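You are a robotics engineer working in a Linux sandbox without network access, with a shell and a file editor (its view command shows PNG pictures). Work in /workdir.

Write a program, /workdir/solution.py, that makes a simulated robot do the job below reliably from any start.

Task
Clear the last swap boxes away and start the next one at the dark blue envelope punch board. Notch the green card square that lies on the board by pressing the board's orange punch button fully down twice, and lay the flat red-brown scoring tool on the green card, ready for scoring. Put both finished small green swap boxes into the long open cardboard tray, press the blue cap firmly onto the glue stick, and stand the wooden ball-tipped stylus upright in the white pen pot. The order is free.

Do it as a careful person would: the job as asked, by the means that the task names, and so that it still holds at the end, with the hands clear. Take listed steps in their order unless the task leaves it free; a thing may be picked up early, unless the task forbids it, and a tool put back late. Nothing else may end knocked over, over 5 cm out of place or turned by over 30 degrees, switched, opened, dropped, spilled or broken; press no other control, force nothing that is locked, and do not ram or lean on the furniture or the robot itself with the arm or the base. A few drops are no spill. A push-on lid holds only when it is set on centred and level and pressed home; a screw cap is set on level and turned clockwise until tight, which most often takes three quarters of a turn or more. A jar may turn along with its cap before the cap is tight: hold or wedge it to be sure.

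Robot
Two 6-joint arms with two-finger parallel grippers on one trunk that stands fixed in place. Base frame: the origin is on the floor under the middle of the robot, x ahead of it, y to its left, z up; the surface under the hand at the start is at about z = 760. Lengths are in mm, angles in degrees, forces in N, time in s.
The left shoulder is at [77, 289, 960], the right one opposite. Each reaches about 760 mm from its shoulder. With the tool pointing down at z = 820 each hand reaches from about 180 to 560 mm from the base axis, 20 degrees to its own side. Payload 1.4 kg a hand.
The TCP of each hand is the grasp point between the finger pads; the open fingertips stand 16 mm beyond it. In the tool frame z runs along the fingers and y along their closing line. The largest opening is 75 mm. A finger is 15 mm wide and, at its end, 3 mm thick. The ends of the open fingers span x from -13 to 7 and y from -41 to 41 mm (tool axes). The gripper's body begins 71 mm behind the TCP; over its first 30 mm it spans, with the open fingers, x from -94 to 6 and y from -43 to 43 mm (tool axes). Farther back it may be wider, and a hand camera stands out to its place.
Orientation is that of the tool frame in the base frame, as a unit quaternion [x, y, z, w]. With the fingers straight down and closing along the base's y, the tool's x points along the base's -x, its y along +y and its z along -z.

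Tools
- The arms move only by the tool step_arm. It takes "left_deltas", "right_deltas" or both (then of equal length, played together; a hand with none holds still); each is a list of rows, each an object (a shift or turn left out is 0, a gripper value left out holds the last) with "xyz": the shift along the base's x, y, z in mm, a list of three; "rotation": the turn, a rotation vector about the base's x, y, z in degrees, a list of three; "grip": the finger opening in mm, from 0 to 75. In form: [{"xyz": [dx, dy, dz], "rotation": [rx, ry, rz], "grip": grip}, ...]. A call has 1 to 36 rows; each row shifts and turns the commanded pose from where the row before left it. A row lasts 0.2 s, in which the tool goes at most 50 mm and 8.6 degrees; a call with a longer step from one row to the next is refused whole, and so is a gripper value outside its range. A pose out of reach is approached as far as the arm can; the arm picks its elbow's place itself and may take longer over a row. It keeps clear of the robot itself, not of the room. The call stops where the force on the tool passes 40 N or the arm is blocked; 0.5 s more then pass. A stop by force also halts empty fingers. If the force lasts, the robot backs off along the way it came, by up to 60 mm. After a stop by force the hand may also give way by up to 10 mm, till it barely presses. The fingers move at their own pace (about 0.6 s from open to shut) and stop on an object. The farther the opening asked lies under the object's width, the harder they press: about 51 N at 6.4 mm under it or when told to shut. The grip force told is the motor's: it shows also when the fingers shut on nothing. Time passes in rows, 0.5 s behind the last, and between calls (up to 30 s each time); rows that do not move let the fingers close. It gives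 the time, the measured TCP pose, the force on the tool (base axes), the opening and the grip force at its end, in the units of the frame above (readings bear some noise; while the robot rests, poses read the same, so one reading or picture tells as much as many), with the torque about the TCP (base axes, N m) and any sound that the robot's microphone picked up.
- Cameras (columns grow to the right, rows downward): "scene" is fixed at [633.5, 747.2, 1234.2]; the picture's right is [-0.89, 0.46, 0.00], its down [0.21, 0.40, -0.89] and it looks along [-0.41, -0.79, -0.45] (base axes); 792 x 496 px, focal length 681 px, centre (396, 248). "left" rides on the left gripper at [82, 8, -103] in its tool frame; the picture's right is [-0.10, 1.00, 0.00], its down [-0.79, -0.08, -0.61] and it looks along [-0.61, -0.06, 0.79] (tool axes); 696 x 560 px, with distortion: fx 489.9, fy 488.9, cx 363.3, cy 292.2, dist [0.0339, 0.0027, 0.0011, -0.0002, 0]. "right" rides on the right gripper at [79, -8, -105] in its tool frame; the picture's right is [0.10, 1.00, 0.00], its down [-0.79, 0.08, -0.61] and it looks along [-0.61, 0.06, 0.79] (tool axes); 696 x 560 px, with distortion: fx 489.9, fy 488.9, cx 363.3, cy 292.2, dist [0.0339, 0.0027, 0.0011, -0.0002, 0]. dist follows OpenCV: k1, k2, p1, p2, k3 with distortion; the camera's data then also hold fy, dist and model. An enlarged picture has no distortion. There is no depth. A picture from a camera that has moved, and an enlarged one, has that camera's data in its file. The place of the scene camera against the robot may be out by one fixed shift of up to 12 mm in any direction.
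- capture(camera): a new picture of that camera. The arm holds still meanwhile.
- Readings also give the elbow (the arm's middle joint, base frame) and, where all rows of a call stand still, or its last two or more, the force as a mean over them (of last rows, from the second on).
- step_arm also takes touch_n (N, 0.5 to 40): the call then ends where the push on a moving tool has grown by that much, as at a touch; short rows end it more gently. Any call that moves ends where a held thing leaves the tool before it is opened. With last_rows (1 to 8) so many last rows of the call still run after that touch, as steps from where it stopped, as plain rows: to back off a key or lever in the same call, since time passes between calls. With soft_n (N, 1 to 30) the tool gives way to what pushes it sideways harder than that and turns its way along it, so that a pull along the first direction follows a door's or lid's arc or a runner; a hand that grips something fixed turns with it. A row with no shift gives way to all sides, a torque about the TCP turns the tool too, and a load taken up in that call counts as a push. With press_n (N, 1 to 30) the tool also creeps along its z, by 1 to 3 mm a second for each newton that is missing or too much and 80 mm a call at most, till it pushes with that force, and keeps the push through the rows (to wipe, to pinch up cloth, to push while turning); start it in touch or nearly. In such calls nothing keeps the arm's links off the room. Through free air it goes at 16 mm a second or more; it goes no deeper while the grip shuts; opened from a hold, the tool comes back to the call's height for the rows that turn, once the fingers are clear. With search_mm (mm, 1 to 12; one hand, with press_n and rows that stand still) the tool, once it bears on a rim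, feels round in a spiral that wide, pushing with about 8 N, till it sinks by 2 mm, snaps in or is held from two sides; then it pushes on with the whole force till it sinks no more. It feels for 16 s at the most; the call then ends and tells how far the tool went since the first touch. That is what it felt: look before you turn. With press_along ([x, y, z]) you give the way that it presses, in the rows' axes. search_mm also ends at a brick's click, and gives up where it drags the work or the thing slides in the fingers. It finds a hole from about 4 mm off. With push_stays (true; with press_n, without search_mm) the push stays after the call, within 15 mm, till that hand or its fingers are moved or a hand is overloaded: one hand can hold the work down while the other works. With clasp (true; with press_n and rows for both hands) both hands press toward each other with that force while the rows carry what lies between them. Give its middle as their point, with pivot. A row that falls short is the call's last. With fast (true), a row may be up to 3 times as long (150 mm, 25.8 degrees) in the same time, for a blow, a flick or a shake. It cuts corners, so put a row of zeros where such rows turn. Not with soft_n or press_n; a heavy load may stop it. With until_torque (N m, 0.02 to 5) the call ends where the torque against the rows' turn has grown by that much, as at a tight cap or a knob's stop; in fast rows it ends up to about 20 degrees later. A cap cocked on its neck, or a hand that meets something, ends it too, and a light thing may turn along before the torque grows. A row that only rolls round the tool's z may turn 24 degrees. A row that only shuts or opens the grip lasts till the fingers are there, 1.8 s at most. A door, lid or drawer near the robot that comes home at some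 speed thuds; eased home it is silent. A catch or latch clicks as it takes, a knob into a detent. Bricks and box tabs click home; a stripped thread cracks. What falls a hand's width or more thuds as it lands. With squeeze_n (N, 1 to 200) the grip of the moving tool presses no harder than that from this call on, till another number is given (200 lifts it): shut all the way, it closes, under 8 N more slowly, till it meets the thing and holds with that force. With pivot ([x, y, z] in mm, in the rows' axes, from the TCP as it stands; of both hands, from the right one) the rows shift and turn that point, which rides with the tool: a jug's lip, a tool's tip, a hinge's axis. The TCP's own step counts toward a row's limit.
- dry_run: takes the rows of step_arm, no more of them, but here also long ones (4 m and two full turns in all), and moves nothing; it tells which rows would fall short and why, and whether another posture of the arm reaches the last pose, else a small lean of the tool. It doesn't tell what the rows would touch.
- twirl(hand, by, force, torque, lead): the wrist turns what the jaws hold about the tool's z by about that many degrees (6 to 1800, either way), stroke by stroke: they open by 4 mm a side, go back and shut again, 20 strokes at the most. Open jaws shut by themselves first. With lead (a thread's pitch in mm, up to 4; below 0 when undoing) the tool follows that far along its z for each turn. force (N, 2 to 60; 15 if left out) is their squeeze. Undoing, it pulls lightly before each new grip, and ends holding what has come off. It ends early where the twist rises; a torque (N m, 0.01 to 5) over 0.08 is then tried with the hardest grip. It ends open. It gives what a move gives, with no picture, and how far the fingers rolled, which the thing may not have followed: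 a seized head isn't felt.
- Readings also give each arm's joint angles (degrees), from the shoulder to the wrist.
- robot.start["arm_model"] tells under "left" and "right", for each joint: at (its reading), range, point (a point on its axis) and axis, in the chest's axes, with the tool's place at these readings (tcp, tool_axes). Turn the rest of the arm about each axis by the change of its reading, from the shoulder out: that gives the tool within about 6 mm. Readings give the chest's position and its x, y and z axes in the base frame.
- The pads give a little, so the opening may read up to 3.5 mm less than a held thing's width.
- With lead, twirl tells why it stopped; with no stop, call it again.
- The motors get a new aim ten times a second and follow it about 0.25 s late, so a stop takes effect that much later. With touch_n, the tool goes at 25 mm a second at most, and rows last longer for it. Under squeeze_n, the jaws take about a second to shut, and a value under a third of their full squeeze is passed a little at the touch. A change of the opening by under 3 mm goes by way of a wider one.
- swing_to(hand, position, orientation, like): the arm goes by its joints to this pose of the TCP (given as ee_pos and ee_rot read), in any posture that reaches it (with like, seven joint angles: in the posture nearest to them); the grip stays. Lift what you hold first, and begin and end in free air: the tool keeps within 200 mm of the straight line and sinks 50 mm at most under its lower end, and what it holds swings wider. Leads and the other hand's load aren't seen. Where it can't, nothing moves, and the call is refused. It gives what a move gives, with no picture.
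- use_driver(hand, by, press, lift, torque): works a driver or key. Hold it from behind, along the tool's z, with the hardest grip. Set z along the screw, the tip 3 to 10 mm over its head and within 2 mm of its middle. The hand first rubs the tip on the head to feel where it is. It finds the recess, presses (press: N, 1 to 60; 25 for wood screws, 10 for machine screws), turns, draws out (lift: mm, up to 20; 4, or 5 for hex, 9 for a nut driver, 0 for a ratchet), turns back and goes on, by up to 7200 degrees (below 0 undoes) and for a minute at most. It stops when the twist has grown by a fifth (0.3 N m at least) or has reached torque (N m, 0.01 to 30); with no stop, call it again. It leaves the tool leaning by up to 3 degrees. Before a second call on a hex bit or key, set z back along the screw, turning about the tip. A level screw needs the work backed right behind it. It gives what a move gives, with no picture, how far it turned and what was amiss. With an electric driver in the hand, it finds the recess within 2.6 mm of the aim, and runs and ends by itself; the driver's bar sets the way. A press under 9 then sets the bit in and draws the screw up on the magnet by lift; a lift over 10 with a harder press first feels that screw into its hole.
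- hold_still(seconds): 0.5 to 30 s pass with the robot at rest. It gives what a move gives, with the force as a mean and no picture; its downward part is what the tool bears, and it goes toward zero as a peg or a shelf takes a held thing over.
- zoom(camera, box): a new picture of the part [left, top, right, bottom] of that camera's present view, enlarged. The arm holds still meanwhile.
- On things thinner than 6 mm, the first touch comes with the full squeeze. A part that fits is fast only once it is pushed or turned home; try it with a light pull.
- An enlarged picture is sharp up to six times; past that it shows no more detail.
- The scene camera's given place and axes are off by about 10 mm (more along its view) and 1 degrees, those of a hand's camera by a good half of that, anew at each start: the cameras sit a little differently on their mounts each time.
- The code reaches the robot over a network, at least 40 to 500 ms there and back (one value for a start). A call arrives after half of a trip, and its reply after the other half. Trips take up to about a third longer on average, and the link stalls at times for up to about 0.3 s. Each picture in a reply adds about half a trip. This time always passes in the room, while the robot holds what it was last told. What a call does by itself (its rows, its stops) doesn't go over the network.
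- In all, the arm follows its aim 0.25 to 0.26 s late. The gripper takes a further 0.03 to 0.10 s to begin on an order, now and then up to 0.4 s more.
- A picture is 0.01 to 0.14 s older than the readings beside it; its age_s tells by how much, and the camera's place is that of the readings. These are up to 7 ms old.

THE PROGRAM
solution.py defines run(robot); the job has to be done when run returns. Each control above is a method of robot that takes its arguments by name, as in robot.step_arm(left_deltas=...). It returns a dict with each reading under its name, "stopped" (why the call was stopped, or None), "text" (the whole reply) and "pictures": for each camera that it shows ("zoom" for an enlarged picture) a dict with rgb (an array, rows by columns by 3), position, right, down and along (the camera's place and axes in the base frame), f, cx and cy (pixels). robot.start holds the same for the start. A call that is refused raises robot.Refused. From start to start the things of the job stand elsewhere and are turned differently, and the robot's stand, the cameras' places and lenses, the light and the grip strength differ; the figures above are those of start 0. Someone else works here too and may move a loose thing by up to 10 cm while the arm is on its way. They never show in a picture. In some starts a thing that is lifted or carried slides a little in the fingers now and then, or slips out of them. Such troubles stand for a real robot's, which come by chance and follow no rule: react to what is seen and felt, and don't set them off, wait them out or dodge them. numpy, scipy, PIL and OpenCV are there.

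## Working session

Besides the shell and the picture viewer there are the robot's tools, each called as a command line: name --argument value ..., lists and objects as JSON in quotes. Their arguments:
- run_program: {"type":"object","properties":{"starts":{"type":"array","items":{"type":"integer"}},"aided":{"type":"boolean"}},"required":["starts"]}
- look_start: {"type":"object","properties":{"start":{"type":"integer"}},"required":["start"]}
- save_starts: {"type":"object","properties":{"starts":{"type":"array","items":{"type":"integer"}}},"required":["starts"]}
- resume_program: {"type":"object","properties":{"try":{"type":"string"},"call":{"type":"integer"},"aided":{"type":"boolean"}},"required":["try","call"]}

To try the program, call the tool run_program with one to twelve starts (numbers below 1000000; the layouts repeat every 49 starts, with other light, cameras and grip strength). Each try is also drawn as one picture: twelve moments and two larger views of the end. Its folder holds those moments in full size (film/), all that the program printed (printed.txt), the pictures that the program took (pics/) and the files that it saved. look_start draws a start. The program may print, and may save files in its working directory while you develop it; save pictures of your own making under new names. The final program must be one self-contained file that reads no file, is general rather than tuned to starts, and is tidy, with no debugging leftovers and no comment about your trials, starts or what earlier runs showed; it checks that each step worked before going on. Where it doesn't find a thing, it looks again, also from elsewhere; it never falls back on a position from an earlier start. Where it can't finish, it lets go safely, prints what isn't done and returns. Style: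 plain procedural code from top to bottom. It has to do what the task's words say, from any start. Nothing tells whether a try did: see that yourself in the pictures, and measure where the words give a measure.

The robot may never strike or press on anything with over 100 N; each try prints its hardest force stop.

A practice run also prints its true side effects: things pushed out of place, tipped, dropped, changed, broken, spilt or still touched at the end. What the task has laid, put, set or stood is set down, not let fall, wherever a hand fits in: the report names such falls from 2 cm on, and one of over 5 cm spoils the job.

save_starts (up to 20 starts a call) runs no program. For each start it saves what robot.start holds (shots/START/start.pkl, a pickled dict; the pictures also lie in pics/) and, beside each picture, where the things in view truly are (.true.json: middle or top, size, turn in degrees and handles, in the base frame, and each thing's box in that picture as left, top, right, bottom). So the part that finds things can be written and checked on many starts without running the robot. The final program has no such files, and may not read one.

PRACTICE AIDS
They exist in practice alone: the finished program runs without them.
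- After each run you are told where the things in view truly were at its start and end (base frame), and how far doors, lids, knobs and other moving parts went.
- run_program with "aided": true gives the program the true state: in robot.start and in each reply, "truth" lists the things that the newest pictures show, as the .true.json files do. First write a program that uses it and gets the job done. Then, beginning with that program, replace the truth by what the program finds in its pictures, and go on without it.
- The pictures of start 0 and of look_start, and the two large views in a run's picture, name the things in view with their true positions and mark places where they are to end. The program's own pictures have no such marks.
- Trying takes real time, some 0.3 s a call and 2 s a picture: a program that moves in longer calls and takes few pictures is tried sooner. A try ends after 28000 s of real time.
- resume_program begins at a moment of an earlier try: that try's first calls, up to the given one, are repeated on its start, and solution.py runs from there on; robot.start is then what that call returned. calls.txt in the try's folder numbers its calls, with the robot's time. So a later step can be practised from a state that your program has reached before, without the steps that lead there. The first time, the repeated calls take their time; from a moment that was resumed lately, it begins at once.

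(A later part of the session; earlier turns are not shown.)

```bash
cd /workdir; cat dev/core.py
```

```text
from contextlib import suppress
from types import SimpleNamespace

import cv2
import numpy as np
from scipy.optimize import least_squares
from scipy.spatial.transform import Rotation

TABLE = 760.0
CARD_TOP, CARD_SIDE = TABLE + 8.7, 104.35
HANDS = ("left", "right")
JOINTS = [0, 1, 3, 4, 5, 6]
UP = np.array([0.0, 0.0, 1.0])
EMPTY = np.zeros((0, 4))


class Trouble(Exception):
    """A step did not work."""


# ---------------------------------------------------------------- geometry

def turn(rotvec):
    return Rotation.from_rotvec(rotvec, degrees=True).as_matrix()


def rotvec(matrix):
    return Rotation.from_matrix(matrix).as_rotvec(degrees=True)


def heading(yaw):
    a = np.radians(yaw)
    return np.stack([np.cos(a), np.sin(a), 0 * a], -1)


def bearing(vector):
    return np.degrees(np.arctan2(vector[..., 1], vector[..., 0]))


def wrap(angle, period=360.0):
    return (angle + period / 2) % period - period / 2


def attitude(yaw, tilt, roll=0.0):
    """Tool axes with the fingers leaning by tilt from straight down toward yaw, and by roll to the side of it."""
    angles = np.stack(np.broadcast_arrays(yaw, roll, 180.0 - tilt), -1)
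    return Rotation.from_euler("ZXY", angles.reshape(-1, 3), degrees=True).as_matrix().reshape(angles.shape + (3,))


def apply(matrix, vector):
    return np.einsum("...ij,...j->...i", matrix, vector)


def combinations(*values):
    return [grid.ravel() for grid in np.meshgrid(*values)]


def circle(radius, z, count=36):
    return radius * heading(np.arange(count) * 360 / count) + z * UP


def rectangle(length, width, z, step=1000.0):
    """Points round a level rectangle: its corners, and more at about that step."""
    corners = np.array([(1, 1, 1), (-1, 1, 1), (-1, -1, 1), (1, -1, 1), (1, 1, 1)]) * [length / 2, width / 2, z]
    return np.vstack([np.linspace(a, b, int(np.linalg.norm(b - a) / step) + 1, endpoint=False) for a, b in zip(corners, corners[1:])])


# ---------------------------------------------------------------- arm model

def make_arm(start, hand):
    model, chest = start["arm_model"][hand], np.array(start["chest position"])
    axes = np.array(model["axis"])[JOINTS]
    arm = SimpleNamespace(
        hand=hand, zero=np.array(model["at"])[JOINTS], limits=np.array(model["range"])[JOINTS],
        points=np.array(model["point"])[JOINTS] + chest, axes=axes / np.linalg.norm(axes, axis=1)[:, None],
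        tcp=np.array(model["tcp"]) + chest, tool=Rotation.from_matrix(np.array(model["tool_axes"]).T).as_matrix(),
        offsets=np.zeros(6), mount=np.zeros(6), foot=np.zeros(6), slack=np.zeros(6), lead=np.zeros(6), load=EMPTY,
        parked=None)
    place, axes = read_pose(start, hand)
    picture = start["pictures"][hand]
    arm.eye = axes.T @ (picture["position"] - place)
    arm.eye_axes = axes.T @ picture_axes(picture)
    arm.lens, arm.size = picture_lens(picture), np.array(picture["rgb"].shape[1::-1])
    return arm


SAG = np.array([0, 0.0008, 0.0015, 0.006, 0.006, 0])
BACKLASH = np.array([0.15, 0, 0, 0.05, 0.05, 0.04])
STIFFNESS = np.array([80.0, 80.0, 80.0, 10.0, 10.0, 10.0])
FRICTION = np.array([0.18, 0.6, 0.45, 0.32, 0.32, 0.35]) + BACKLASH
MOST_LEAD = np.array([0.4, 1.0, 0.9, 0.5, 0.5, 0.5])


def forward(arm, q):
    """TCP, tool axes, joint points and joint axes for joint angles q (one set or many)."""
    rot, shift, points, axes = np.broadcast_to(np.eye(3), q.shape[:-1] + (3, 3)), 0.0, [], []
    for j in range(6):
        points.append(rot @ arm.points[j] + shift)
        axes.append(rot @ arm.axes[j])
        rot = rot @ turn((q[..., j:j + 1] - arm.zero[j]) * arm.axes[j])
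        shift = points[j] - rot @ arm.points[j]
    return rot @ arm.tcp + shift, rot @ arm.tool, np.stack(points, -2), np.stack(axes, -2)


def inverse(arm, place, axes, seed=None):
    """Joint angles for tool poses, and how far they fall short."""
    if seed is None:
        out = bearing(place - apply(axes, np.array([44.0, 0, 167])) - arm.points[0])
        roll = wrap(bearing(axes[..., 1]) - 90 - out)
        sign = arm.axes[0][2]
        seed = np.stack(np.broadcast_arrays(sign * out, 30.0, 80.0, 50.0, 90.0, -sign * roll), -1)
    q = np.clip(seed, *arm.limits.T)
    for _ in range(16):
        tcp, tool, points, pivots = forward(arm, q)
        miss = np.concatenate([place - tcp, 3 * rotvec(axes @ np.swapaxes(tool, -1, -2))], -1)
        rate = np.concatenate([np.radians(np.cross(pivots, tcp[..., None, :] - points)), 3 * pivots], -1)
        step = np.linalg.solve(rate @ np.swapaxes(rate, -1, -2) + 0.01 * np.eye(6), apply(rate, miss)[..., None])[..., 0]
        q = np.clip(q + step / np.maximum(1, np.abs(step).max(-1, keepdims=True) / 20), *arm.limits.T)
        if np.abs(step).max() < 0.001:
            break
    return q, np.linalg.norm(miss, axis=-1)


def joint_errors(arm, q):
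    """True minus read joint angles: the calibrated offsets and the wrist's sag under the hand."""
    tcp, tool, points, axes = forward(arm, q)
    lever = np.cross((tcp + apply(tool, np.array([-40.0, 0, -110])))[..., None, :] - points, -UP)
    return arm.offsets + SAG * (lever * axes).sum(-1)


def read_pose(readings, hand):
    return np.array(readings[hand + "_ee_pos"]), Rotation.from_quat(readings[hand + "_ee_rot"]).as_matrix()


def read_joints(readings, hand):
    return np.array(readings[hand + "_joint angles"])[JOINTS]


def corrected(arm, q, slack, place, axes):
    """Where a frame that rides on the hand, read at this place with these axes, truly is."""
    read_tcp, read_tool = forward(arm, q)[:2]
    tcp, tool = forward(arm, q - slack + joint_errors(arm, q))[:2]
    change, lean = tool @ np.swapaxes(read_tool, -1, -2), turn(arm.foot[3:])
    return arm.points[0] + arm.foot[:3] + (tcp + apply(change, place - read_tcp) - arm.points[0]) @ lean.T, lean @ change @ axes


def true_pose(arm, q):
    return corrected(arm, q, 0.0, *forward(arm, q)[:2])


def hand_pose(job, arm):
    return corrected(arm, read_joints(job.now, arm.hand), arm.slack, *read_pose(job.now, arm.hand))


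def joints_now(job, arm):
    return inverse(arm, *read_pose(job.now, arm.hand), read_joints(job.now, arm.hand))[0] - arm.slack


def joints_for(arm, place, axes, seed=None):
    """Readings at which the hand is truly at this pose, and how far that falls short."""
    lean = turn(arm.foot[3:])
    place, axes = arm.points[0] + (place - arm.points[0] - arm.foot[:3]) @ lean, lean.T @ axes
    q = inverse(arm, place, axes, seed)[0]
    errors = joint_errors(arm, q)
    shifted = SimpleNamespace(**{**vars(arm), "limits": arm.limits + arm.offsets[:, None]})
    q, short = inverse(shifted, place, axes, q)
    return q - errors, short


# ---------------------------------------------------------------- room for the hand

BODY = np.array([(x, y, -88, 25) for x in (-14, -44, -74) for y in (-24, 24)]
                + [(-44, 0, -135, 40), (-44, 0, -190, 55), (25, 0, -120, 12), (55, 0, -118, 14), (88, 0, -114, 27)], float)
FINGER_BALLS = np.array([(-3, 2, 7, 6), (-4, 3, -7, 9), (-17, 3, -8, 7), (-9, 5, -25, 13), (-29, 5, -26, 10),
                         (-5, 8, -46, 13), (-28, 8, -46, 16), (-51, 8, -47, 11),
                         (-5, 12, -62, 13), (-35, 12, -62, 13), (-66, 12, -60, 14), (-88, 10, -60, 11)], float)
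STAND, MAST = np.array([153.0, 420.0, 847.0]), (0.0, 0.0, 40.0, 2000.0)
STAND_BALLS = np.array([(x, side * y, z, radius) for side in (-1, 1) for x, y, z, radius in (
    (-76, 31, -53, 46), (-3, 51, -68, 27), (-3, 30, -18, 27), (101, 0, -118, 21), (-44, 0, -135, 65))], float)
KEEP_OFF = np.array([[0, 0, 38, 0, 10, 0], [0, 0, 8, 0, 10, 0]])
HOVER = 60.0
RIMS = {"tray": (rectangle(197, 127, 28, 10), 2), "pot": (circle(39, 98, 24), 2)}
BULKS = {"tray": RIMS["tray"], "pot": ([108 * UP], 42), "stick": ([88 * UP], 14), "cap": ([29 * UP], 14),
         "box": (rectangle(36, 18, 20), 12), "button": ([22 * UP], 24), "card": ([6 * UP], 90),
         "tool": (np.linspace((-48, 0, 6), (48, 0, 6), 7), 9), "stylus": (np.linspace((-50, 0, 9), (50, 0, 9), 9), 5)}


def kind_of(name):
    return name.split()[-1]


def obstacles(job, arm, at):
    """What is in the hand's way, as upright cylinders: x, y, radius, top.

    Of the thing at which it is to work only a rim counts, nor does the board under it; the other arm will have made room.
    """
    posts = [MAST] + [(*one.points[0][:2], 55.0, 1010.0) for one in job.arms.values()] + job.clutter
    on_board = at and job.things[at].place[2] > CARD_TOP - 2
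    for name, thing in job.things.items():
        tops, radius = RIMS.get(name, ([], 0)) if name == at or name == "card" and on_board else BULKS[kind_of(name)]
        posts += [(x, y, radius, z) for x, y, z in placed(np.reshape(tops, (-1, 3)), thing)]
    if not at:
        place, axes, points, _ = forward(other_arm(job, arm), read_joints(job.now, other_arm(job, arm).hand))
        parts = np.vstack([np.linspace(points[2], points[3], 5), place + BODY[:, :3] @ axes.T, place])
        posts += [(x, y, 50.0, 2000.0) for x, y, _ in parts]
    return np.array(posts)


def other_arm(job, arm):
    return job.arms["left" if arm.hand == "right" else "right"]


def nearest_arm(job, thing):
    return min(job.arms.values(), key=lambda arm: np.linalg.norm(thing.place - arm.points[0]))


def placed(points, thing):
    return thing.place + points @ turn(thing.yaw * UP).T


def clearance(job, arm, places, axes, opening, at=None):
    """How far the hand and its load stay from the table and the known things.

    Where it works at a thing, that thing does not count, and the fingers may touch the table.
    """
    load = EMPTY if at else arm.load
    balls = np.vstack([BODY, FINGER_BALLS, FINGER_BALLS * [1, -1, 1, 1], load])
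    slides = np.repeat([0, 0.5, -0.5, 0], [len(BODY), len(FINGER_BALLS), len(FINGER_BALLS), len(load)])
    middles = places[:, None] + np.einsum("nij,bj->nbi", axes, balls[:, :3])
    middles += slides[:, None] * (np.reshape(opening, (-1, 1)) * axes[:, :, 1])[:, None]
    gaps = np.full(middles.shape[:2], np.inf)
    xs, ys, zs = np.moveaxis(middles, -1, 0).copy()
    posts = obstacles(job, arm, at)
    beyond = np.maximum(middles.min((0, 1))[:2] - posts[:, :2], posts[:, :2] - middles.max((0, 1))[:2]).max(1)
    for x, y, radius, top in posts[beyond < posts[:, 2] + 60]:
        near = (np.abs(xs - x) < radius + 90) & (np.abs(ys - y) < radius + 90) & (zs < top + 90)
        aside, above = np.hypot(xs[near] - x, ys[near] - y) - radius, zs[near] - top
        gaps[near] = np.minimum(gaps[near], np.hypot(aside.clip(0), above.clip(0)) + np.maximum(aside, above).clip(None, 0))
    low = len(BODY) if at else len(balls)
    gaps[:, :low] = np.minimum(gaps[:, :low], middles[:, :low, 2] - TABLE - 5)
    return (gaps - balls[:, 3]).min(1)


def off_stand(arm, q):
    """How far the hand is from where the robot halts it before its own stand."""
    places, axes = forward(arm, q)[:2]
    middles = places[:, None] + np.einsum("nij,bj->nbi", axes, STAND_BALLS[:, :3])
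    return (np.linalg.norm(np.maximum(np.abs(middles) - STAND, 0), axis=-1) - STAND_BALLS[:, 3]).min(1)


YAW, TILT, ROLL, ASIDE, OPENING, LIKING = range(3, 9)


def make_ways(place, yaw, tilt, roll, aside, opening, liking):
    """Ways to work at a thing, as rows: the TCP and attitude in its frame, a shift to the side, the opening, a liking."""
    return np.stack(np.broadcast_arrays(*np.moveaxis(place, -1, 0), yaw, tilt, roll, aside, opening, liking), -1)


def stance(thing, ways):
    place = placed(ways[..., :3] + ways[..., ASIDE, None] * heading(ways[..., YAW] + 90), thing)
    return place, attitude(thing.yaw + ways[..., YAW], ways[..., TILT], ways[..., ROLL])


def perch(place, axes, hover):
    """Above a place of work and drawn back from it, so that the hand camera has it in view."""
    return place + hover * UP - axes[..., 2] * [60, 60, 0]


def joint_room(arm, places, axes):
    """The joint readings for these poses, and how far they stay from the joints' ends and the robot's stand."""
    q, short = joints_for(arm, places, axes)
    spare = np.minimum(q - arm.limits[:, 0] - KEEP_OFF[0], arm.limits[:, 1] - q - KEEP_OFF[1]).min(1)
    return q, np.minimum(np.where(short < 0.5, 1.5 * spare, -1), 1.5 * off_stand(arm, q) - 4)


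def rate(job, arm, name, ways, hover):
    """Score ways to work at a thing by the room that they leave the hand and the joints; -inf where one will not do."""
    rows, back = np.unique(ways.reshape(-1, ways.shape[-1]).round(1), axis=0, return_inverse=True)
    places, axes = stance(job.things[name], rows)
    room, ease = np.minimum(clearance(job, arm, places, axes, rows[:, OPENING], name), 15), np.zeros(len(rows))
    for halts in (places + hover * UP, perch(places, axes, hover), places):
        live = np.flatnonzero(room > 1)
        if len(live):
            q, spare = joint_room(arm, halts[live], axes[live])
            room[live] = np.minimum(room[live], spare)
            ease[live] = -np.abs(q - [0, 0, 100, 0, 90, 0]) @ [0, 0, 0.03, 0, 0.05, 0.02]
    scores = np.where(room > 1, np.minimum(room, 5 + 0.4 * room) + ease - np.abs(rows[:, TILT:OPENING]) @ [0.06, 0.5, 0.35] + rows[:, LIKING], -np.inf)
    return scores[back.ravel()].reshape(ways.shape[:-1])


# ---------------------------------------------------------------- moving

def send(job, arm, rows, **options):
    before, arm.parked = read_joints(job.now, arm.hand), None
    job.now = job.robot.step_arm(**{arm.hand + "_deltas": rows}, **options)
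    arm.slack = np.clip(arm.slack + read_joints(job.now, arm.hand) - before, -BACKLASH, BACKLASH)
    job.heard += job.now["text"].partition("heard:")[2]
    return job.now["stopped"]


def drive(job, arm, aims, grip=None, rest=0, **options):
    """Command a list of joint angles, and keep track of how far the command leads the arm."""
    places, axes = forward(arm, np.vstack([joints_now(job, arm) + arm.lead, aims]))[:2]
    rows = []
    for shift, spin in zip(np.diff(places, axis=0), rotvec(axes[1:] @ np.swapaxes(axes[:-1], 1, 2))):
        parts = int(max(np.linalg.norm(shift) / 45, np.linalg.norm(spin) / 8)) + 1
        rows += [{"xyz": (shift / parts).tolist(), "rotation": (spin / parts).tolist()} for _ in range(parts)]
    if grip is not None:
        rows[0]["grip"] = float(grip)
    rows += [{}] * rest
    for first in range(0, len(rows), 36):
        stopped = send(job, arm, rows[first:first + 36], **options)
        if stopped or "out of reach" in job.now["text"] or "commanded pose is now" in job.now["text"]:
            arm.lead = np.zeros(6)
            raise Trouble(stopped or "the arm fell short of its aim")
    arm.lead = aims[-1] - joints_now(job, arm)


def follow(job, arm, path, **options):
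    """Drive freely through a list of joint readings, leading the command by what friction holds back.

    A lead that is left beyond what friction explains is an error of the reckoning, and is dropped.
    """
    lags = [np.clip(arm.lead, -FRICTION, FRICTION)]
    for step in np.diff(np.vstack([joints_now(job, arm), path]), axis=0):
< truncated lines 326-391 >
...), (12, 25), (32, 0)):
        along = share if rise < 8 else np.clip(1.25 * share - 0.125, 0, 1)
        bulge = rise * np.array([0, -1, -0.3, 1, 0, 0]) + unfold * np.array([0, 0.6, -1, 0.4, 0, 0])
        path = np.clip(start + along * (end - start) + arc * bulge, *bounds)
        room = np.minimum(clearance(job, arm, *true_pose(arm, path), opening), 3 * off_stand(arm, path) + 5)
        spare = (room - np.minimum(22, np.minimum(room[0] - 3 + 80 * share, room[-1] + 77 - 80 * share)[:, 0])).min()
        if spare > most + 1:
            best, most = path, spare
        if spare >= 0:
            break
    if most < -20:
        raise Trouble("there is no free way for the hand")
    follow(job, arm, paced(arm, best), **options)


def line(job, arm, place, axes=None, pace=20.0, **options):
    """Go to a true pose in a straight line."""
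    here, now = hand_pose(job, arm)
    spin = np.zeros(3) if axes is None else rotvec(axes @ now.T)
    share = eased(row_count(max(np.linalg.norm(place - here), 5 * np.linalg.norm(spin)), pace))
    seed = np.tile(read_joints(job.now, arm.hand), (len(share), 1))
    path = joints_for(arm, here + share * (place - here), turn(share * spin) @ now, seed)[0]
    follow(job, arm, path, **options)


def lift(job, arm, height, **options):
    """Go straight up, leaning the fingers outward where the arm would else be stretched."""
    place, axes = hand_pose(job, arm)
    leans = turn(np.outer(np.arange(0, 25, 3), heading(bearing(place - arm.points[0]) - 90))) @ axes
    q = joints_for(arm, np.tile(place + height * UP, (len(leans), 1)), leans)[0]
    line(job, arm, place + height * UP, leans[np.argmax(q[:, 2] > 44)], **options)


def sink(job, arm, place, beyond=0.0, step=4.0, stray=np.inf):
    """Go down to a true place, or up to so far beyond it, in short steps that make up for straying, till the hand bears on something.

    It also ends once it has strayed by more than a limit. Gives the height over the place at which it ends.
    """
    radius, place = np.linalg.norm((place - arm.points[0])[:2]), place - beyond * UP
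    across = np.cross(UP, heading(bearing(place - arm.points[0]))) * arm.axes[0][2]
    miss, lag = place - hand_pose(job, arm)[0], 0.0
    for _ in range(40):
        borne, early = job.now[arm.hand + "_wrist_force"][2], -miss[2] > beyond + 3
        if miss[2] > -1.5 or lag > np.interp(borne, [3, 3.1, 6], [15, 5, 1]) + 3.5 * early:
            break
        stuck = np.sign(miss @ across) * FRICTION[0] - np.clip(arm.lead[0], -FRICTION[0], FRICTION[0])
        nudge = 0.6 * np.radians(stuck) * radius * across * (abs(miss @ across) > 0.0012 * radius)
        drop, before = min(-miss[2], step), miss[2]
        push(job, arm, np.r_[0.7 * miss[:2], -drop] + nudge, rest=1)
        miss = place - hand_pose(job, arm)[0]
        lag = max(0.0, lag + drop - (miss[2] - before) - 0.5)
        if np.linalg.norm(miss[:2]) > stray:
            break
    return -miss[2] - beyond


def park(job, arm, outward=60.0):
    """Hold the hand high, in front of its shoulder and turned outward by that angle."""
    yaw = outward * np.sign(arm.points[0][1])
    if arm.parked != outward:
        swing(job, arm, arm.points[0] * [1, 1, 0] + 250 * heading(yaw) + 990 * UP, attitude(yaw, 0.0))
    arm.parked = outward


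def take_turn(job, arm):
    """Clear the other arm out of the way of this one."""
    park(job, other_arm(job, arm))
    job.busy = arm
    return arm


def note(job, arm, *more):
    p,R=hand_pose(job,arm); n=job.now; h=arm.hand
    snd=[l for l in n['text'].split('\n') if l.startswith('heard')]
    print('%.0f'%n['time'],h[0],*more,p,'F',np.array(n.get(h+'_mean force',n[h+'_wrist_force'])),'o',n[h+'_opening'],(n['stopped'] or '')[:70],*snd,file=job.out)


# ---------------------------------------------------------------- pictures

def picture_axes(picture):
    return Rotation.from_matrix(np.column_stack([picture["right"], picture["down"], picture["along"]])).as_matrix()


def picture_lens(picture):
    return np.array([[picture["f"], 0, picture["cx"]], [0, picture.get("fy", picture["f"]), picture["cy"]], [0, 0, 1]])


def make_view(picture, arm, readings):
    """A picture without lens distortion, with its colours as logarithmic ratios."""
    lens, rgb = picture_lens(picture), np.ascontiguousarray(picture["rgb"])
    if picture.get("dist") is not None:
        rgb = cv2.undistort(rgb, lens, np.array(picture["dist"], float))
    logs = np.log(cv2.GaussianBlur(rgb.astype(np.float32), (0, 0), 0.8) + 4)
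    view = SimpleNamespace(rgb=rgb, lens=lens, light=logs[..., 1], red=logs[..., 0] - logs[..., 1],
                           blue=logs[..., 2] - logs[..., 1], arm=arm,
                           read=(np.array(picture["position"], float), picture_axes(picture)))
    view.place, view.axes = view.read
    view.free = np.pad(np.ones(np.subtract(rgb.shape[:2], 8), np.uint8), 4)
    if arm:
        view.q, view.slack = read_joints(readings, arm.hand), arm.slack
        view.opening, view.load = readings[arm.hand + "_opening"], arm.load
        locate_view(view)
    return view


FINGER = [np.array(part, float) for part in (
    [(4, -1, 19), (4, 4, 19), (-9, -1, 19), (-9, 4, 19), (8, -1, -8), (8, 8, -8), (-16, -1, -8), (-16, 8, -8)],
    [(8, -1, -8), (8, 8, -8), (-16, -1, -8), (-16, 8, -8), (9, -1, -72), (9, 26, -52), (9, 29, -72), (-50, -1, -72)])]
SPHERE = np.vstack([circle(np.sqrt(1 - z ** 2), z, 12) for z in (-0.95, -0.55, 0, 0.55, 0.95)])
RAIL = np.array([(x, y, z) for x in (-94, 9) for y in (-75, 75) for z in (-64, -100)], float)


def hand_pixels(view, points, mount):
    """Where points given in the tool frame show in that hand's camera."""
    arm = view.arm
    eye = SimpleNamespace(lens=view.lens, place=arm.eye + arm.eye_axes @ mount[:3], axes=arm.eye_axes @ turn(mount[3:]))
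    return project(eye, points)


def locate_view(view):
    """Give a hand camera's view its true place, and mark what the gripper and its load hide."""
    place, axes = corrected(view.arm, view.q, view.slack, *view.read)
    view.place, view.axes = place + axes @ view.arm.mount[:3], axes @ turn(view.arm.mount[3:])
    view.free = np.pad(np.ones(np.subtract(view.rgb.shape[:2], 12), np.uint8), 6)
    load = [np.vstack([ball[:3] + 1.1 * ball[3] * SPHERE for ball in view.load])] if len(view.load) else []
    for part in [(part + [0, view.opening / 2, 0]) * [1, side, 1] for part in FINGER for side in (-1, 1)] + [RAIL] + load:
        pixels = np.clip(hand_pixels(view, part, view.arm.mount), -2e4, 2e4).astype(np.int32)
        cv2.fillConvexPoly(view.free, cv2.convexHull(pixels), 0)
    view.free = cv2.erode(view.free, np.ones((7, 7), np.uint8))


def snap(job, arm):
    return make_view(job.robot.capture(camera=arm.hand)["pictures"][arm.hand], arm, job.now)


def enlarged(job, arm, target, size):
    """An enlarged picture from the hand, of so many mm to either side of a target."""
    place, axes = hand_pose(job, arm)
    half = int(arm.lens[0, 0] * size / np.linalg.norm(target - place - axes @ arm.eye))
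    middle = hand_pixels(SimpleNamespace(arm=arm, lens=arm.lens), (target - place) @ axes, arm.mount)
    middle = np.clip(middle, half, arm.size - half).astype(int)
    picture = job.robot.zoom(camera=arm.hand, box=[*(middle - half).tolist(), *(middle + half).tolist()])["pictures"]["zoom"]
    return make_view(picture, arm, job.now)


def sample(image, pixels):
    return cv2.remap(image.astype(np.float32), pixels.astype(np.float32), None, cv2.INTER_LINEAR, borderMode=cv2.BORDER_REPLICATE)


def project(view, points):
    seen = (points - view.place) @ (view.axes @ view.lens.T)
    return seen[..., :2] / np.maximum(seen[..., 2:], 1e-3)


def on_level(view, pixels, z):
    """Where the rays through these pixels meet the level z."""
    rays = np.concatenate([pixels, np.ones_like(pixels[..., :1])], -1) @ np.linalg.inv(view.lens).T @ view.axes.T
    return view.place + rays * (z - view.place[2]) / np.minimum(rays[..., 2:], -1e-3)


def blobs(mask, least=30):
    """The outlines of a mask's patches."""
    found = cv2.findContours(mask.astype(np.uint8), cv2.RETR_EXTERNAL, cv2.CHAIN_APPROX_NONE)[0]
    return [outline[:, 0] for outline in found if cv2.contourArea(outline) >= least]


def in_the_clear(view, pixels, margin=3):
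    clear = cv2.erode(view.free, np.ones((2 * margin + 1,) * 2, np.uint8))
    return clear[pixels[:, 1], pixels[:, 0]] > 0


# ---------------------------------------------------------------- calibration

def card_outline(view):
    """The outline of the largest green patch that might be the card, or None."""
    best, most = None, 4500.0
    for outline in blobs((view.red < -0.4) & (view.blue < 0.12) & (view.free > 0), 400):
        flat = on_level(view, outline * 1.0, CARD_TOP)
        area = cv2.contourArea(flat[:, :2].astype(np.float32))
        if most < area < 17000 and np.linalg.norm(flat.mean(0)[:2]) < 700:
            best, most = outline, area
    return best


def card_sighting(view):
    """The green card's middle and yaw by this view, and for each side the pixels of the ends of its visible part; or None."""
    best = card_outline(view)
    if best is None:
        return None
    outward = np.roll(best, -4, 0) - np.roll(best, 4, 0)
    outward = outward[:, ::-1] * [-1, 1] / np.maximum(1, np.linalg.norm(outward, axis=1))[:, None]
    rgb = sample(view.rgb, best[:, None] + outward[:, None] * np.linspace(-5, 5, 41)[:, None])
    green = rgb[..., 1] - rgb[..., 0]
    inside, outside = green[:, :6].mean(1), green[:, -6:].mean(1)
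    share = ((green - outside[:, None]) / np.maximum(inside - outside, 1)[:, None]).clip(0, 1).mean(1)
    edge = best + outward * (10.25 * share[:, None] - 5.125)
    flat = on_level(view, edge, CARD_TOP)
    run = np.roll(flat, -4, 0) - np.roll(flat, 4, 0)
    plain = (rgb[:, -6:, 2].mean(1) > 0.9 * rgb[:, -6:, 1].mean(1)) & in_the_clear(view, best, 5)
    plain &= np.roll(plain, 4) & np.roll(plain, -4)
    if plain.sum() < 100:
        return None
    yaw = bearing(heading(4 * bearing(run[plain])).sum(0)) / 4
    normals, ends = heading(yaw + np.arange(0, 360, 90)), []
    for normal in normals:
        out = flat @ normal
        side = edge[plain & (out > out.max() - 9) & (np.abs(run @ normal) < 0.3 * np.linalg.norm(run, axis=1))]
        if len(side) < 12:
            return None
        along, middle = cv2.fitLine(side.astype(np.float32), cv2.DIST_HUBER, 0.5, 0.01, 0.001).reshape(2, 2)
        ends.append(middle + np.outer(np.percentile((side - middle) @ along, [8, 92]), along))
    outs = (on_level(view, np.array(ends), CARD_TOP).mean(1) * normals).sum(1)
    if np.abs(np.log((outs[:2] + outs[2:]) / CARD_SIDE)).max() > 0.25:
        return None
    return SimpleNamespace(view=view, ends=ends, middle=outs @ normals / 2 + CARD_TOP * UP, yaw=yaw)


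def card_sightings(views):
    """The sightings of the card in these views, placed by the latest calibration."""
    for view in views:
        locate_view(view)
    return list(filter(None, map(card_sighting, views)))


SPREAD = np.array([0.001, 0.4, 0.5, 3.0, 3.0, 3.5, 3.5, 3.5, 3.5, 0.35, 0.35, 0.35, 4.0, 1.0, 3.0, 0.15, 0.2, 0.3])
SIDE_SPREAD = 0.3
SHIFT_SIGMA, SHAPE_SIGMA = 0.5, 0.2


def set_errors(arm, x):
    """Joint offsets, camera mount and foot pose; the foot takes up the wrist's offsets, as the TCP reads about true."""
    side = np.sign(arm.points[0][1])
    arm.offsets, arm.mount = x[:6], x[6:12]
    arm.foot = x[12:] + [3.7 * x[3], 0, -4.0, 0.22 * side, -0.8, -0.3 * side * x[4]]


def calibrate(sightings):
    """Fit the arms' joint offsets, camera mounts and feet to each arm's sightings of the card; gives the views that agree."""
    arms, every = [seen[0].view.arm for seen in sightings], sum(sightings, [])
    spread = np.r_[np.tile(SPREAD, len(arms)), 30, 30, 20, SIDE_SPREAD]
    yaw = bearing(heading(4 * np.array([one.yaw for one in every])).sum(0)) / 4
    guess = np.r_[np.median([one.middle for one in every], 0)[:2], yaw, CARD_SIDE]

    def misses(x):
        """Give the arms these errors; tells how far the card's edges then miss a square."""
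        card_x, card_y, yaw, side = guess + (x * spread)[-4:]
        out = []
        for arm, own, seen in zip(arms, (x * spread)[:-4].reshape(len(arms), -1), sightings):
            set_errors(arm, own)
            places, axes = corrected(arm, *map(np.array, zip(*[(one.view.q, one.view.slack, *one.view.read) for one in seen])))
            for one, place, rot in zip(seen, places + axes @ own[6:9], axes @ turn(own[9:12])):
                flat = on_level(SimpleNamespace(lens=one.view.lens, place=place, axes=rot), np.array(one.ends), CARD_TOP)
                normals = heading(yaw + 90 * (np.arange(4) + np.round((one.yaw - yaw) / 90)))
                miss = apply(flat - [card_x, card_y, 0], normals) - side / 2
                shift = (miss[:2] - miss[2:]).mean(1) / 2
                out += [shift / SHIFT_SIGMA, (miss - np.r_[shift, -shift][:, None]).ravel() / SHAPE_SIGMA]
        return np.concatenate(out)

    x = np.zeros(len(spread))
    for scale in (30.0, 2.0):
        x = least_squares(lambda x: np.r_[np.arcsinh(misses(x) / scale) * scale, x], x, max_nfev=25).x
    misfits = np.sqrt((misses(x).reshape(len(every), -1) ** 2).mean(1))
    print('cal', guess + (x * spread)[-4:], np.median(misfits).round(2), np.sort(misfits)[-3:], [len(seen) for seen in sightings])
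    return [one.view for one, misfit in zip(every, misfits) if misfit < max(2.5, 3 * np.median(misfits))]


GAZE = (0.0, 16.0)


def stations(job, arm, target, distances, gaze=GAZE):
    """Free hand poses whose camera has a target at these distances, so many degrees beside and above its picture's middle."""
    yaw, tilt, distance = combinations(np.arange(-100, 101, 20.0), np.arange(-30, 41, 10.0), distances)
    axes = attitude(bearing(target - arm.points[0]) + yaw, tilt)
    ray = arm.eye_axes @ turn([gaze[1], gaze[0], 0])[:, 2]
    places = target - apply(axes, arm.eye + np.outer(distance, ray))
    q, spare = joint_room(arm, places, axes)
    behind = np.array([max(target[0] - 70, STAND[0] + 20), 0, target[2]])
    over_stand = np.cross(places + axes @ arm.eye - behind, STAND + 12 - behind)[:, 1] < 0
    good = (spare > 5) & (clearance(job, arm, places, axes, 75) > 22) & (np.abs(q[:, 4] - 90) < 45) & over_stand
    if not good.any():
        raise Trouble("the hand has no room to look")
    return [values[good] for values in (places, axes, q, yaw, tilt, distance)]


def card_stations(job, arm, card, been, count):
    """Hand poses that see the card, with joint angles as unlike each other's and those that have been as can be."""
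    places, axes, q = stations(job, arm, card, np.arange(240, 400, 35.0), (0.0, 9.0))[:3]
    chosen = []
    for _ in range(count):
        chosen.append(np.argmax(np.linalg.norm(q[:, None] - np.array(been), axis=2).min(1)))
        been.append(q[chosen[-1]])
    return [(places[i], axes[i]) for i in sorted(chosen, key=lambda i: q[i, 5])]
```

```bash
cd /workdir; awk '$1>=340 && $1<=500' runs/055_start156/out.txt | cut -c1-230; ls runs/055_start156 runs/055_start156/film
```

```text
340 r sighted cap [550.2  12.9 824. ] [1.  3.  0.2] -1 0.64 [433.  -68.3 993.1] F [3.6 3.1 1.2] o 74.7 
345 r sighted stylus [ 476. -328.  760.] [0.5 1.5 0. ] 0 0.83 [ 455.9 -333.   837.7] F [1.8 1.2 0.1] o 23.1 
356 r at stylus 2.4953518307167997 [ 473.5 -330.4  781.1] F [-1.8  0.9  5.5] o 23.1 
362 r shut stylus [ -2.    2.7  18.6   0.    0.  -14.    0.   23.   -0. ] [ 470.2 -330.   779.4] F [0.9 0.4 2.8] o 8.1 
367 r sighted card [337.   49.  768.7] [ 1. -1.  0.] 0 0.80 [ 360.1  -86.1 1006.7] F [-2.8 -3.3 -2.6] o 8.1 
376 r down 0.09380496801736626 [-1.5  0.  20.3  0.   0.   0.   0.  23.   0. ] [323.2 -54.2 788.4] F [-1.4  0.   2.3] o 8.1 
377 r eased [323.  -54.3 788.4] F [ 1.2 -0.9  0.7] o 8.1 
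383 r sighted stylus [325.6 -50.2 760. ] [ 1.5  3.  -8.1] -0 0.91 [292.8 -88.3 985.7] F [ 0.3  2.  -1.8] o 75.0 
396 l sighted stylus [325.1 -51.7 760. ] [-0.5 -1.5  0. ] 175 0.57 [291.6 -85.5 842. ] F [-0.2  2.1  0.5] o 23.0 
400 l sighted stylus [326.6 -60.7 760. ] [ 1.5 -9.   0. ] -175 0.90 [270.1  30.8 989.5] F [ 1.9 -2.7  1.1] o 74.9 
403 l sighted stylus [329.6 -56.7 760. ] [3. 4. 0.] 0 0.91 [233.5 -30.3 989.6] F [-1.8  5.1 -2.5] o 74.9 
418 l at stylus 7.9747788995880455 [306.7 -82.  786.1] F [ 1.1 -5.8  5.5] o 22.8 
418 l TROUBLE move_thing ['stylus'] the fingers met something on their way down to the stylus [306.7 -82.  786.1] F [ 1.1 -5.8  5.5] o 22.8 
422 l sighted stylus [325.1 -52.2 760. ] [-4.5  4.5  0. ] 178 0.59 [295.8 -86.6 838.6] F [-2.3  8.7 -0.9] o 22.9 
427 l sighted stylus [327.6 -61.7 760. ] [ 2.5 -9.5  0. ] -175 0.89 [270.4  31.5 990.5] F [ 1.9 -3.2  0.5] o 74.5 
430 l sighted stylus [330.1 -57.7 760. ] [2.5 4.  0. ] -1 0.89 [233.6 -31.3 990.5] F [-1.8  4.2 -2.2] o 74.5 
445 l at stylus 7.7379151319863695 [306.4 -82.6 785.9] F [-0.9  0.6  4.6] o 22.5 
445 l TROUBLE move_thing ['stylus'] the fingers met something on their way down to the stylus [306.4 -82.6 785.9] F [-0.9  0.6  4.6] o 22.5 
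449 l sighted stylus [326.1 -52.7 760. ] [-4.  5.  0.] 176 0.58 [291.8 -84.6 836.5] F [-0.9 -1.  -1.1] o 36.5 
453 l sighted stylus [327.6 -61.7 760. ] [ 1.5 -9.   0. ] -175 0.90 [271.5  30.1 991.5] F [ 0.3 -0.9  0.4] o 74.2 
456 l sighted stylus [330.6 -57.7 760. ] [3. 4. 0.] -1 0.89 [235.  -32.6 993. ] F [ 0.8  0.7 -1.5] o 74.2 
473 l at stylus 7.889825122108846 [302.2 -78.6 786. ] F [ 1.5 -6.2  5.9] o 36.4 
473 l TROUBLE move_thing ['stylus'] the fingers met something on their way down to the stylus [302.2 -78.6 786. ] F [ 1.5 -6.2  5.9] o 36.4 
485 l sighted stylus [329.6 -49.7 760. ] [-1.  8.  0.] 0 0.83 [304.8 -84.2 839.1] F [ 0.  -1.4 -0.9] o 23.0 
496 l at stylus 8.252448566723615 [304.3 -75.3 785. ] F [-0.4  1.7  4.8] o 23.0 
496 l TROUBLE move_thing ['stylus'] the fingers met something on their way down to the stylus [304.3 -75.3 785. ] F [-0.4  1.7  4.8] o 23.0 
runs/055_start156:
arms.pkl
calls.txt
film
film.png
log.pkl
out.txt
pics
printed.txt
solution.py

runs/055_start156/film:
00_0s.png
01_45s.png
02_85s.png
03_112s.png
04_164s.png
05_227s.png
06_314s.png
07_439s.png
08_605s.png
09_712s.png
10_840s.png
11_977s.png
```

```bash
cd /workdir; cat dev/sight.py
```

```text
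from core import *

# ---------------------------------------------------------------- finding things in pictures


def ramp(values, low, high):
    return np.clip((values - low) / (high - low), 0, 1)


TONES = {
    "light": lambda view: 3 * view.light,
    "green": lambda view: ramp(view.red, -0.2, -0.6),
    "blue": lambda view: ramp(view.blue, 0.18, 0.38) * ramp(view.red, 0.25, 0.1),
    "orange": lambda view: ramp(view.blue, -0.5, -0.9) * ramp(view.red, 0.15, 0.3),
    "rust": lambda view: ramp(view.red, 0.34, 0.54) * ramp(np.abs(view.blue + 0.42), 0.38, 0.22),
    "wood": lambda view: ramp(view.red - view.blue, 0.3, 0.5) * ramp(view.red - view.blue, 1.15, 0.95) * ramp(view.red, 0.55, 0.45),
    "grey": lambda view: ramp(np.abs(view.red) + np.abs(view.blue), 0.6, 0.35),
    "white": lambda view: ramp(np.abs(view.red) + np.abs(view.blue), 0.55, 0.2) * ramp(view.light, 4.3, 4.7),
    "board": lambda view: ramp(view.blue - view.red, 0.05, 0.15) * ramp(view.light, 4.9, 4.6),
    "gaudy": lambda view: ((view.blue < np.where(view.light > 5.3, -0.4, -0.75)) | (view.blue > 0.28)
                           | (np.abs(view.red - 0.55) < 0.28) & (view.blue > -0.1)),
}
PATCH, EDGE, LINE = range(3)
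NEAR_HALF = slice(5, 16)
CAP_SEAT = 60.0


def outline(points):
    """Probes x, y, z and inward heading round an anticlockwise outline."""
    return np.column_stack([points, bearing(np.roll(points, -1, 0) - np.roll(points, 1, 0)) + 90])


def rings(radius, *heights, count=20):
    return np.vstack([outline(circle(radius, z, count)) for z in heights])


def frames(length, width, step, *heights):
    return np.vstack([outline(rectangle(length, width, z, step)) for z in heights])


def spindle(along, half_widths, z):
    """Probes round a shape that is symmetric about its long axis."""
    x = np.r_[np.arange(along[0], along[-1], 5.0), along[-1]]
    side = np.column_stack([x, -np.interp(x, along, half_widths), z + 0 * x])
    return outline(np.vstack([side, side[::-1] * [1, -1, 1]]))


def spots(x, y, z, inward=0.0):
    return np.column_stack(combinations(x, y, z, inward))


def shape(period, level, least, *traits):
    """A thing's looks: the turn after which it looks the same, its foot's height if that is fixed, the least score, its traits.

    A trait is a tone, whether that fills a PATCH, ends at an EDGE or changes along a LINE, and probes for where.
    """
    radius = max(np.hypot(*probes[:, :2].T).max() for _, _, probes in traits)
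    return SimpleNamespace(period=period, level=level, least=least, traits=traits, radius=radius, notch=np.degrees(5 / radius))


SHAPES = {
    "card": shape(90, CARD_TOP, 0.38,
                  ("green", PATCH, spots([-35, 0, 35], [-35, 0, 35], 0)),
                  ("green", EDGE, frames(CARD_SIDE, CARD_SIDE, 12, 0))),
    "button": shape(0, CARD_TOP, 0.38,
                    ("orange", PATCH, rings(8, 24, count=8)),
                    ("orange", EDGE, np.vstack([rings(13.5, 24), rings(22.5, 10)]))),
    "tray": shape(180, TABLE, 0.45,
                  ("wood", PATCH, frames(180, 110, 60, 4)),
                  ("light", LINE, np.vstack([frames(200, 130, 14, 28), frames(194, 124, 14, 28)]))),
    "pot": shape(0, TABLE, 0.22,
                 ("white", EDGE, rings(41, 96, count=32)),
                 ("white", EDGE, rings(41, 2, count=32))),
    "stick": shape(0, None, 0.46,
                   ("blue", EDGE, rings(12, 0)[NEAR_HALF]),
                   ("blue", EDGE, rings(12, 52)[NEAR_HALF]),
                   ("grey", PATCH, rings(12, 28, count=8))),
    "cap": shape(0, None, 0.45,
                 ("blue", PATCH, rings(8, 4, 28, count=8)),
                 ("blue", EDGE, rings(12.7, 0, 28))),
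    "box": shape(180, None, 0.4,
                 ("green", PATCH, spots([-22, -15, 15, 22], [-12, 0, 12], 19)),
                 ("green", EDGE, frames(54, 36, 6, 0, 19)),
                 ("white", EDGE, rings(11, 19))),
    "tool": shape(360, None, 0.6,
                  ("rust", PATCH, spots(np.arange(-50, 41, 10), 0, 5)),
                  ("rust", EDGE, spindle([-56, -48, 0, 30, 56], [4, 7.5, 9, 6.5, 1], 3))),
    "stylus": shape(360, None, 0.57,
                    ("wood", PATCH, spots([15, 24, 33], 0, 4.5)),
                    ("grey", PATCH, spots([-1, 2, 5], [-2, 2], 4.5)),
                    ("grey", PATCH, spots([42, 46, 50], [-1, 0, 1], 4.5)),
                    ("wood", PATCH, spots([-48, -36, -24, -12], 0, 4.5)),
                    ("light", EDGE, spots(-4, [-2, 0, 2], 4.5, 180.0)),
                    ("light", EDGE, spots(8, [-2, 0, 2], 4.5)),
                    *[("light", EDGE, spots(along, -side * half, 4.5, side * 90.0)) for side in (-1, 1)
                      for along, half in ((np.arange(-51, -6, 4), 3.7), (np.arange(11, 36, 4), 4.0))]),
}


def level_grid(reach, step):
    """Points at that step, out to a reach in x and y."""
    counts = (np.broadcast_to(reach, 2) / step).round()
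    return step * np.stack(np.meshgrid(*[np.arange(-n, n + 1) for n in counts], 0, indexing="ij"), -1)[:, :, 0]


def chart(views, tone, form, grid, step):
    """A tone as the views show it on a level grid; for edges and lines, its slope as a complex number."""
    total, weight = np.zeros(grid.shape[:2], np.complex64), np.zeros(grid.shape[:2], np.float32)
    for view in views:
        shown = np.nonzero(sample(view.free, project(view, grid[::8, ::8])))
        if len(shown[0]) == 0:
            continue
        part = tuple(slice(max(0, 8 * cells.min() - 10), 8 * cells.max() + 11) for cells in shown)
        pixels = project(view, grid[part]).astype(np.float32)
        free, values = sample(view.free, pixels), sample(TONES[tone](view), pixels)
        if form != PATCH:
            blur = 0.9 + 0.6 * step
            rise_x, rise_y = np.gradient(5 * blur * cv2.GaussianBlur(values, (0, 0), blur / step), step)
            values = ((rise_x + 1j * rise_y) / np.sqrt(1 + rise_x ** 2 + rise_y ** 2)) ** form
            free = ramp(cv2.GaussianBlur(free, (0, 0), blur / step), 0.9, 1)
        free *= (400 ** 2 / sum((grid[part][..., k] - view.place[k]) ** 2 for k in range(3)).astype(np.float32)) ** 2.5
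        total[part] += values * free
        weight[part] += free
    return (total if form != PATCH else total.real) / np.maximum(weight, 0.1)


def best_match(views, look, middle, reach, yaws, step, taken=()):
    """The place within reach of a middle, and the yaw, at which a shape fits the views best; its score is the traits' harmonic mean."""
    rim = int(look.radius / step) + 3
    grid = middle + level_grid(np.add(reach, rim * step), step)
    allowed = np.pad(np.ones(np.subtract(grid.shape[:2], 2 * rim), bool), rim)
    for place in taken:
        allowed &= np.linalg.norm((grid - place)[..., :2], axis=-1) > 25
    needs = {(tone, form, z) for tone, form, probes in look.traits for z in probes[:, 2]}
    charts = {(tone, form, z): chart(views, tone, form, grid + z * UP, step) for tone, form, z in needs}
    best = SimpleNamespace(place=middle, yaw=0.0, score=0.1)
    for yaw in yaws:
        cells, misfit = np.flatnonzero(allowed), 0.0
        for tone, form, probes in look.traits:
            shifts = (probes[:, :3] @ turn(yaw * UP).T / step).round().astype(int) @ [grid.shape[1], 1, 0]
            spins = np.exp(-1j * form * np.radians(probes[:, 3] + yaw)).tolist()
            fit = sum(charts[tone, form, z].take(cells + shift) * spin for shift, z, spin in zip(shifts, probes[:, 2], spins))
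            misfit = misfit + len(probes) / np.maximum(fit.real, 0.001) / len(look.traits)
            cells, misfit = cells[misfit < 1 / best.score], misfit[misfit < 1 / best.score]
        if len(cells):
            best = SimpleNamespace(place=grid.reshape(-1, 3)[cells[misfit.argmin()]], yaw=yaw, score=1 / misfit.min())
    return best


def ground(job, views, thing, radius):
    """The height of what a thing stands on: the table, a pale mat, the tray's floor or the board."""
    ring = thing.place + circle(min(radius, 30) + 10, 0)[None]
    shares = [chart(views, tone, PATCH, ring, 1).mean() for tone in ("wood", "white", "board")]
    return TABLE + 4 * max(np.argmax(shares), "tray" in job.things and in_tray(job, thing))


def in_tray(job, thing):
    tray = job.things["tray"]
    return (np.abs((thing.place - tray.place) @ turn(tray.yaw * UP))[:2] < [90, 60]).all()


def on_the_stick(job, views):
    """The cap, if it shows on top of the stick."""
    cap = best_match(views, SHAPES["cap"], job.things["stick"].place + CAP_SEAT * UP, 6, [0.0], 1.0)
    return cap if cap.score > 0.3 else None


def in_the_pot(job, views):
    """The pot, if a steep view of most of its mouth shows a streak of the stylus's wood in it."""
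    pot, grid = job.things["pot"], level_grid(38, 1.0)
    mouth, inside = pot.place + 98 * UP, np.linalg.norm(grid, axis=-1) < 35
    for view in views:
        pixels, distance = project(view, mouth + grid), np.linalg.norm(view.place - mouth)
        shown = inside & (cv2.blur(sample(view.free, pixels), (5, 5)) > 0.99)
        if distance < min(450, 1.55 * (view.place - mouth)[2]) and shown.sum() > 0.7 * inside.sum():
            warmth = cv2.blur(sample(view.red - view.blue, pixels), (5, 5))[shown]
            if np.percentile(warmth, 98.5) - np.median(warmth) > 0.38:
                return pot
    return None


LOOKALIKES = {"first box": "second box", "second box": "first box", "cap": "stick"}


def find(job, views, name, middle=(430, 0), reach=(290, 660)):
    """The best match for a thing within reach of a middle and away from what looks like it, or None."""
    look, known = SHAPES[kind_of(name)], job.things
    if name == "cap" and "stick" in known and (cap := on_the_stick(job, views)):
        return cap
    if name == "button" and "card" in known:
        middle, reach = known["card"].place, 110
    taken = [known[LOOKALIKES[name]].place] if LOOKALIKES.get(name) in known else []
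    yaws = np.arange(0, look.period or 1, look.notch)
    thing = best_match(views, look, np.r_[middle[:2], look.level or TABLE + 3], reach, yaws, 2.0, taken)
    least = look.least * (0.75 if np.linalg.norm(thing.place[:2] - middle[:2]) < 10 else 1)
    if thing.score > 0.7 * least:
        thing.place[2] = look.level or ground(job, views, thing, look.radius)
        thing = best_match(views, look, thing.place, 5, thing.yaw + look.notch * np.linspace(-1, 1, 11 if look.period else 1), 0.5)
    if thing.score > least:
        return SimpleNamespace(place=thing.place, yaw=thing.yaw if look.period else 0.0, score=thing.score)
    return in_the_pot(job, views) if name == "stylus" and "pot" in known else None


GAUDY_WITHIN = {"card": 220, "tray": 130, "box": 60, "cap": 50, "stick": 70}


def find_clutter(job, views):
    """Posts where a broad and brightly coloured top shows, such as a punch's lever, that is none of the job's things."""
    grid = level_grid((264, 600), 4.0) + [414, 0, TABLE + 52]
    solid = chart(views, "gaudy", PATCH, grid, 4) > 0.4
    for name, thing in job.things.items():
        solid &= np.linalg.norm((grid - thing.place)[..., :2], axis=-1) > GAUDY_WITHIN.get(kind_of(name), -1)
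    solid = solid.astype(np.uint8)
    for step, size in ((cv2.MORPH_OPEN, 2), (cv2.MORPH_CLOSE, 5), (cv2.MORPH_DILATE, 3)):
        solid = cv2.morphologyEx(solid, step, np.ones((size, size)))
    patches = [outline for outline in blobs(solid, 0) if cv2.contourArea(outline) > 70]
    solid = cv2.drawContours(0 * solid, patches, -1, 1, cv2.FILLED)
    return [(x, y, 12.0, TABLE + 64) for x, y, _ in grid[::3, ::3][solid[::3, ::3] > 0]]


# ---------------------------------------------------------------- looking round

NAMES = ("card", "button", "tray", "pot", "stick", "cap", "first box", "second box", "tool", "stylus")
SURVEY = ((185, 0), (230, 55), (370, 35), (510, 25), (490, -5), (370, -15))


def look_at(job, arm, target, distance, twist=0.0):
    """A picture of a target from above, from about that distance and turned by about that twist."""
    take_turn(job, arm)
    gaze = job.held.gaze if arm.load.size else GAZE
    places, axes, _, yaw, tilt, far = stations(job, arm, target, distance + np.arange(-90, 31, 30), gaze)
    best = np.argmin(np.abs(yaw - twist) + np.abs(tilt + 5) + 0.3 * np.abs(far - distance))
    swing(job, arm, places[best], axes[best], rest=1, **({} if arm.load.size else {"grip": 75}))
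    return snap(job, arm)


def take_stock(job, views):
    """Note where the views show each thing to be."""
    job.things = {}
    for name in NAMES:
        thing = None if job.held and job.held.name == name else find(job, views, name)
        if thing:
            job.things[name] = thing
    job.clutter = find_clutter(job, views)


def look_round(job, twist=0.0):
    """Pictures from each hand in turn of the table on its side."""
    for arm in sorted(job.arms.values(), key=lambda arm: arm is not job.busy):
        for radius, inward in SURVEY:
            target = arm.points[0] * [1, 1, 0] + radius * heading(-np.sign(arm.points[0][1]) * inward) + TABLE * UP
            yield look_at(job, arm, target, 390, twist)


def survey(job, twist=0.0):
    """Find all things anew; if the stylus lies nowhere, look into the pot as well."""
    take_stock(job, list(look_round(job, twist)))
    pot = job.things.get("pot")
    if pot and "stylus" not in job.things and not job.held:
        if in_the_pot(job, [look_at(job, nearest_arm(job, pot), pot.place + 98 * UP, 280, twist)]):
            job.things["stylus"] = pot
    note(job, job.busy, "survey", *["\n      %s %s %.0f %.2f" % (n, t.place, t.yaw, t.score) for n, t in job.things.items()], len(job.clutter))


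def locate(job, *names):
    """Make sure that the places of these things are known; gives the first."""
    for twist in (0.0, 40.0, -40.0):
        if not all(name in job.things for name in names):
            survey(job, twist)
    for name in names:
        if name not in job.things:
            raise Trouble(f"the {name} cannot be found")
    return job.things[names[0]]


def alike(one, other):
    return np.linalg.norm(one.place - other.place) < 15 and abs(wrap(one.yaw - other.yaw)) < 10


def sighted(job, view, name):
    """Whether a view shows a thing about where it was; wherever near there it shows, that place is noted."""
    old, period = job.things[name], SHAPES[kind_of(name)].period
    close, wide = (find(job, [view], name, old.place, reach) for reach in (6, 130))
    thing = wide if wide and not (close and close.score > 0.85 * wide.score) else close
    note(job, view.arm, "sighted", name, *((thing.place, thing.place - old.place, "%.0f %.2f" % (wrap(thing.yaw - old.yaw), thing.score)) if thing else ["NO"]))
    if thing:
        thing.yaw = old.yaw + (period and wrap(thing.yaw - old.yaw, period))
        job.things[name] = thing
    return bool(thing) and alike(old, thing)


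def look_for(job, arm, name):
    """Look at a thing from above till a view bears out its last place, and round the table if none does."""
    for twist in (0.0, 50.0, -50.0):
        thing = locate(job, name)
        middle = thing.place + (70 * UP if thing is job.things.get("pot") else BULKS[kind_of(name)][0][0] * UP / 2)
        if name == "tray":
            twist = wrap(twist / 2 + thing.yaw + 90 - bearing(thing.place - arm.points[0]), 180)
        if sighted(job, look_at(job, arm, middle, 320 + SHAPES[kind_of(name)].radius, twist), name):
            break
    else:
        del job.things[name]
    return locate(job, name)


def still_there(job, arm, name):
    """Whether a thing is about where it was; if so, the hand ends as it stood."""
    old, pose, opening = job.things[name], hand_pose(job, arm), job.now[arm.hand + "_opening"]
    if sighted(job, snap(job, arm), name):
        return True
    if not alike(old, look_for(job, arm, name)):
        return False
    swing(job, take_turn(job, arm), *pose, grip=opening, rest=1)
    return True
```

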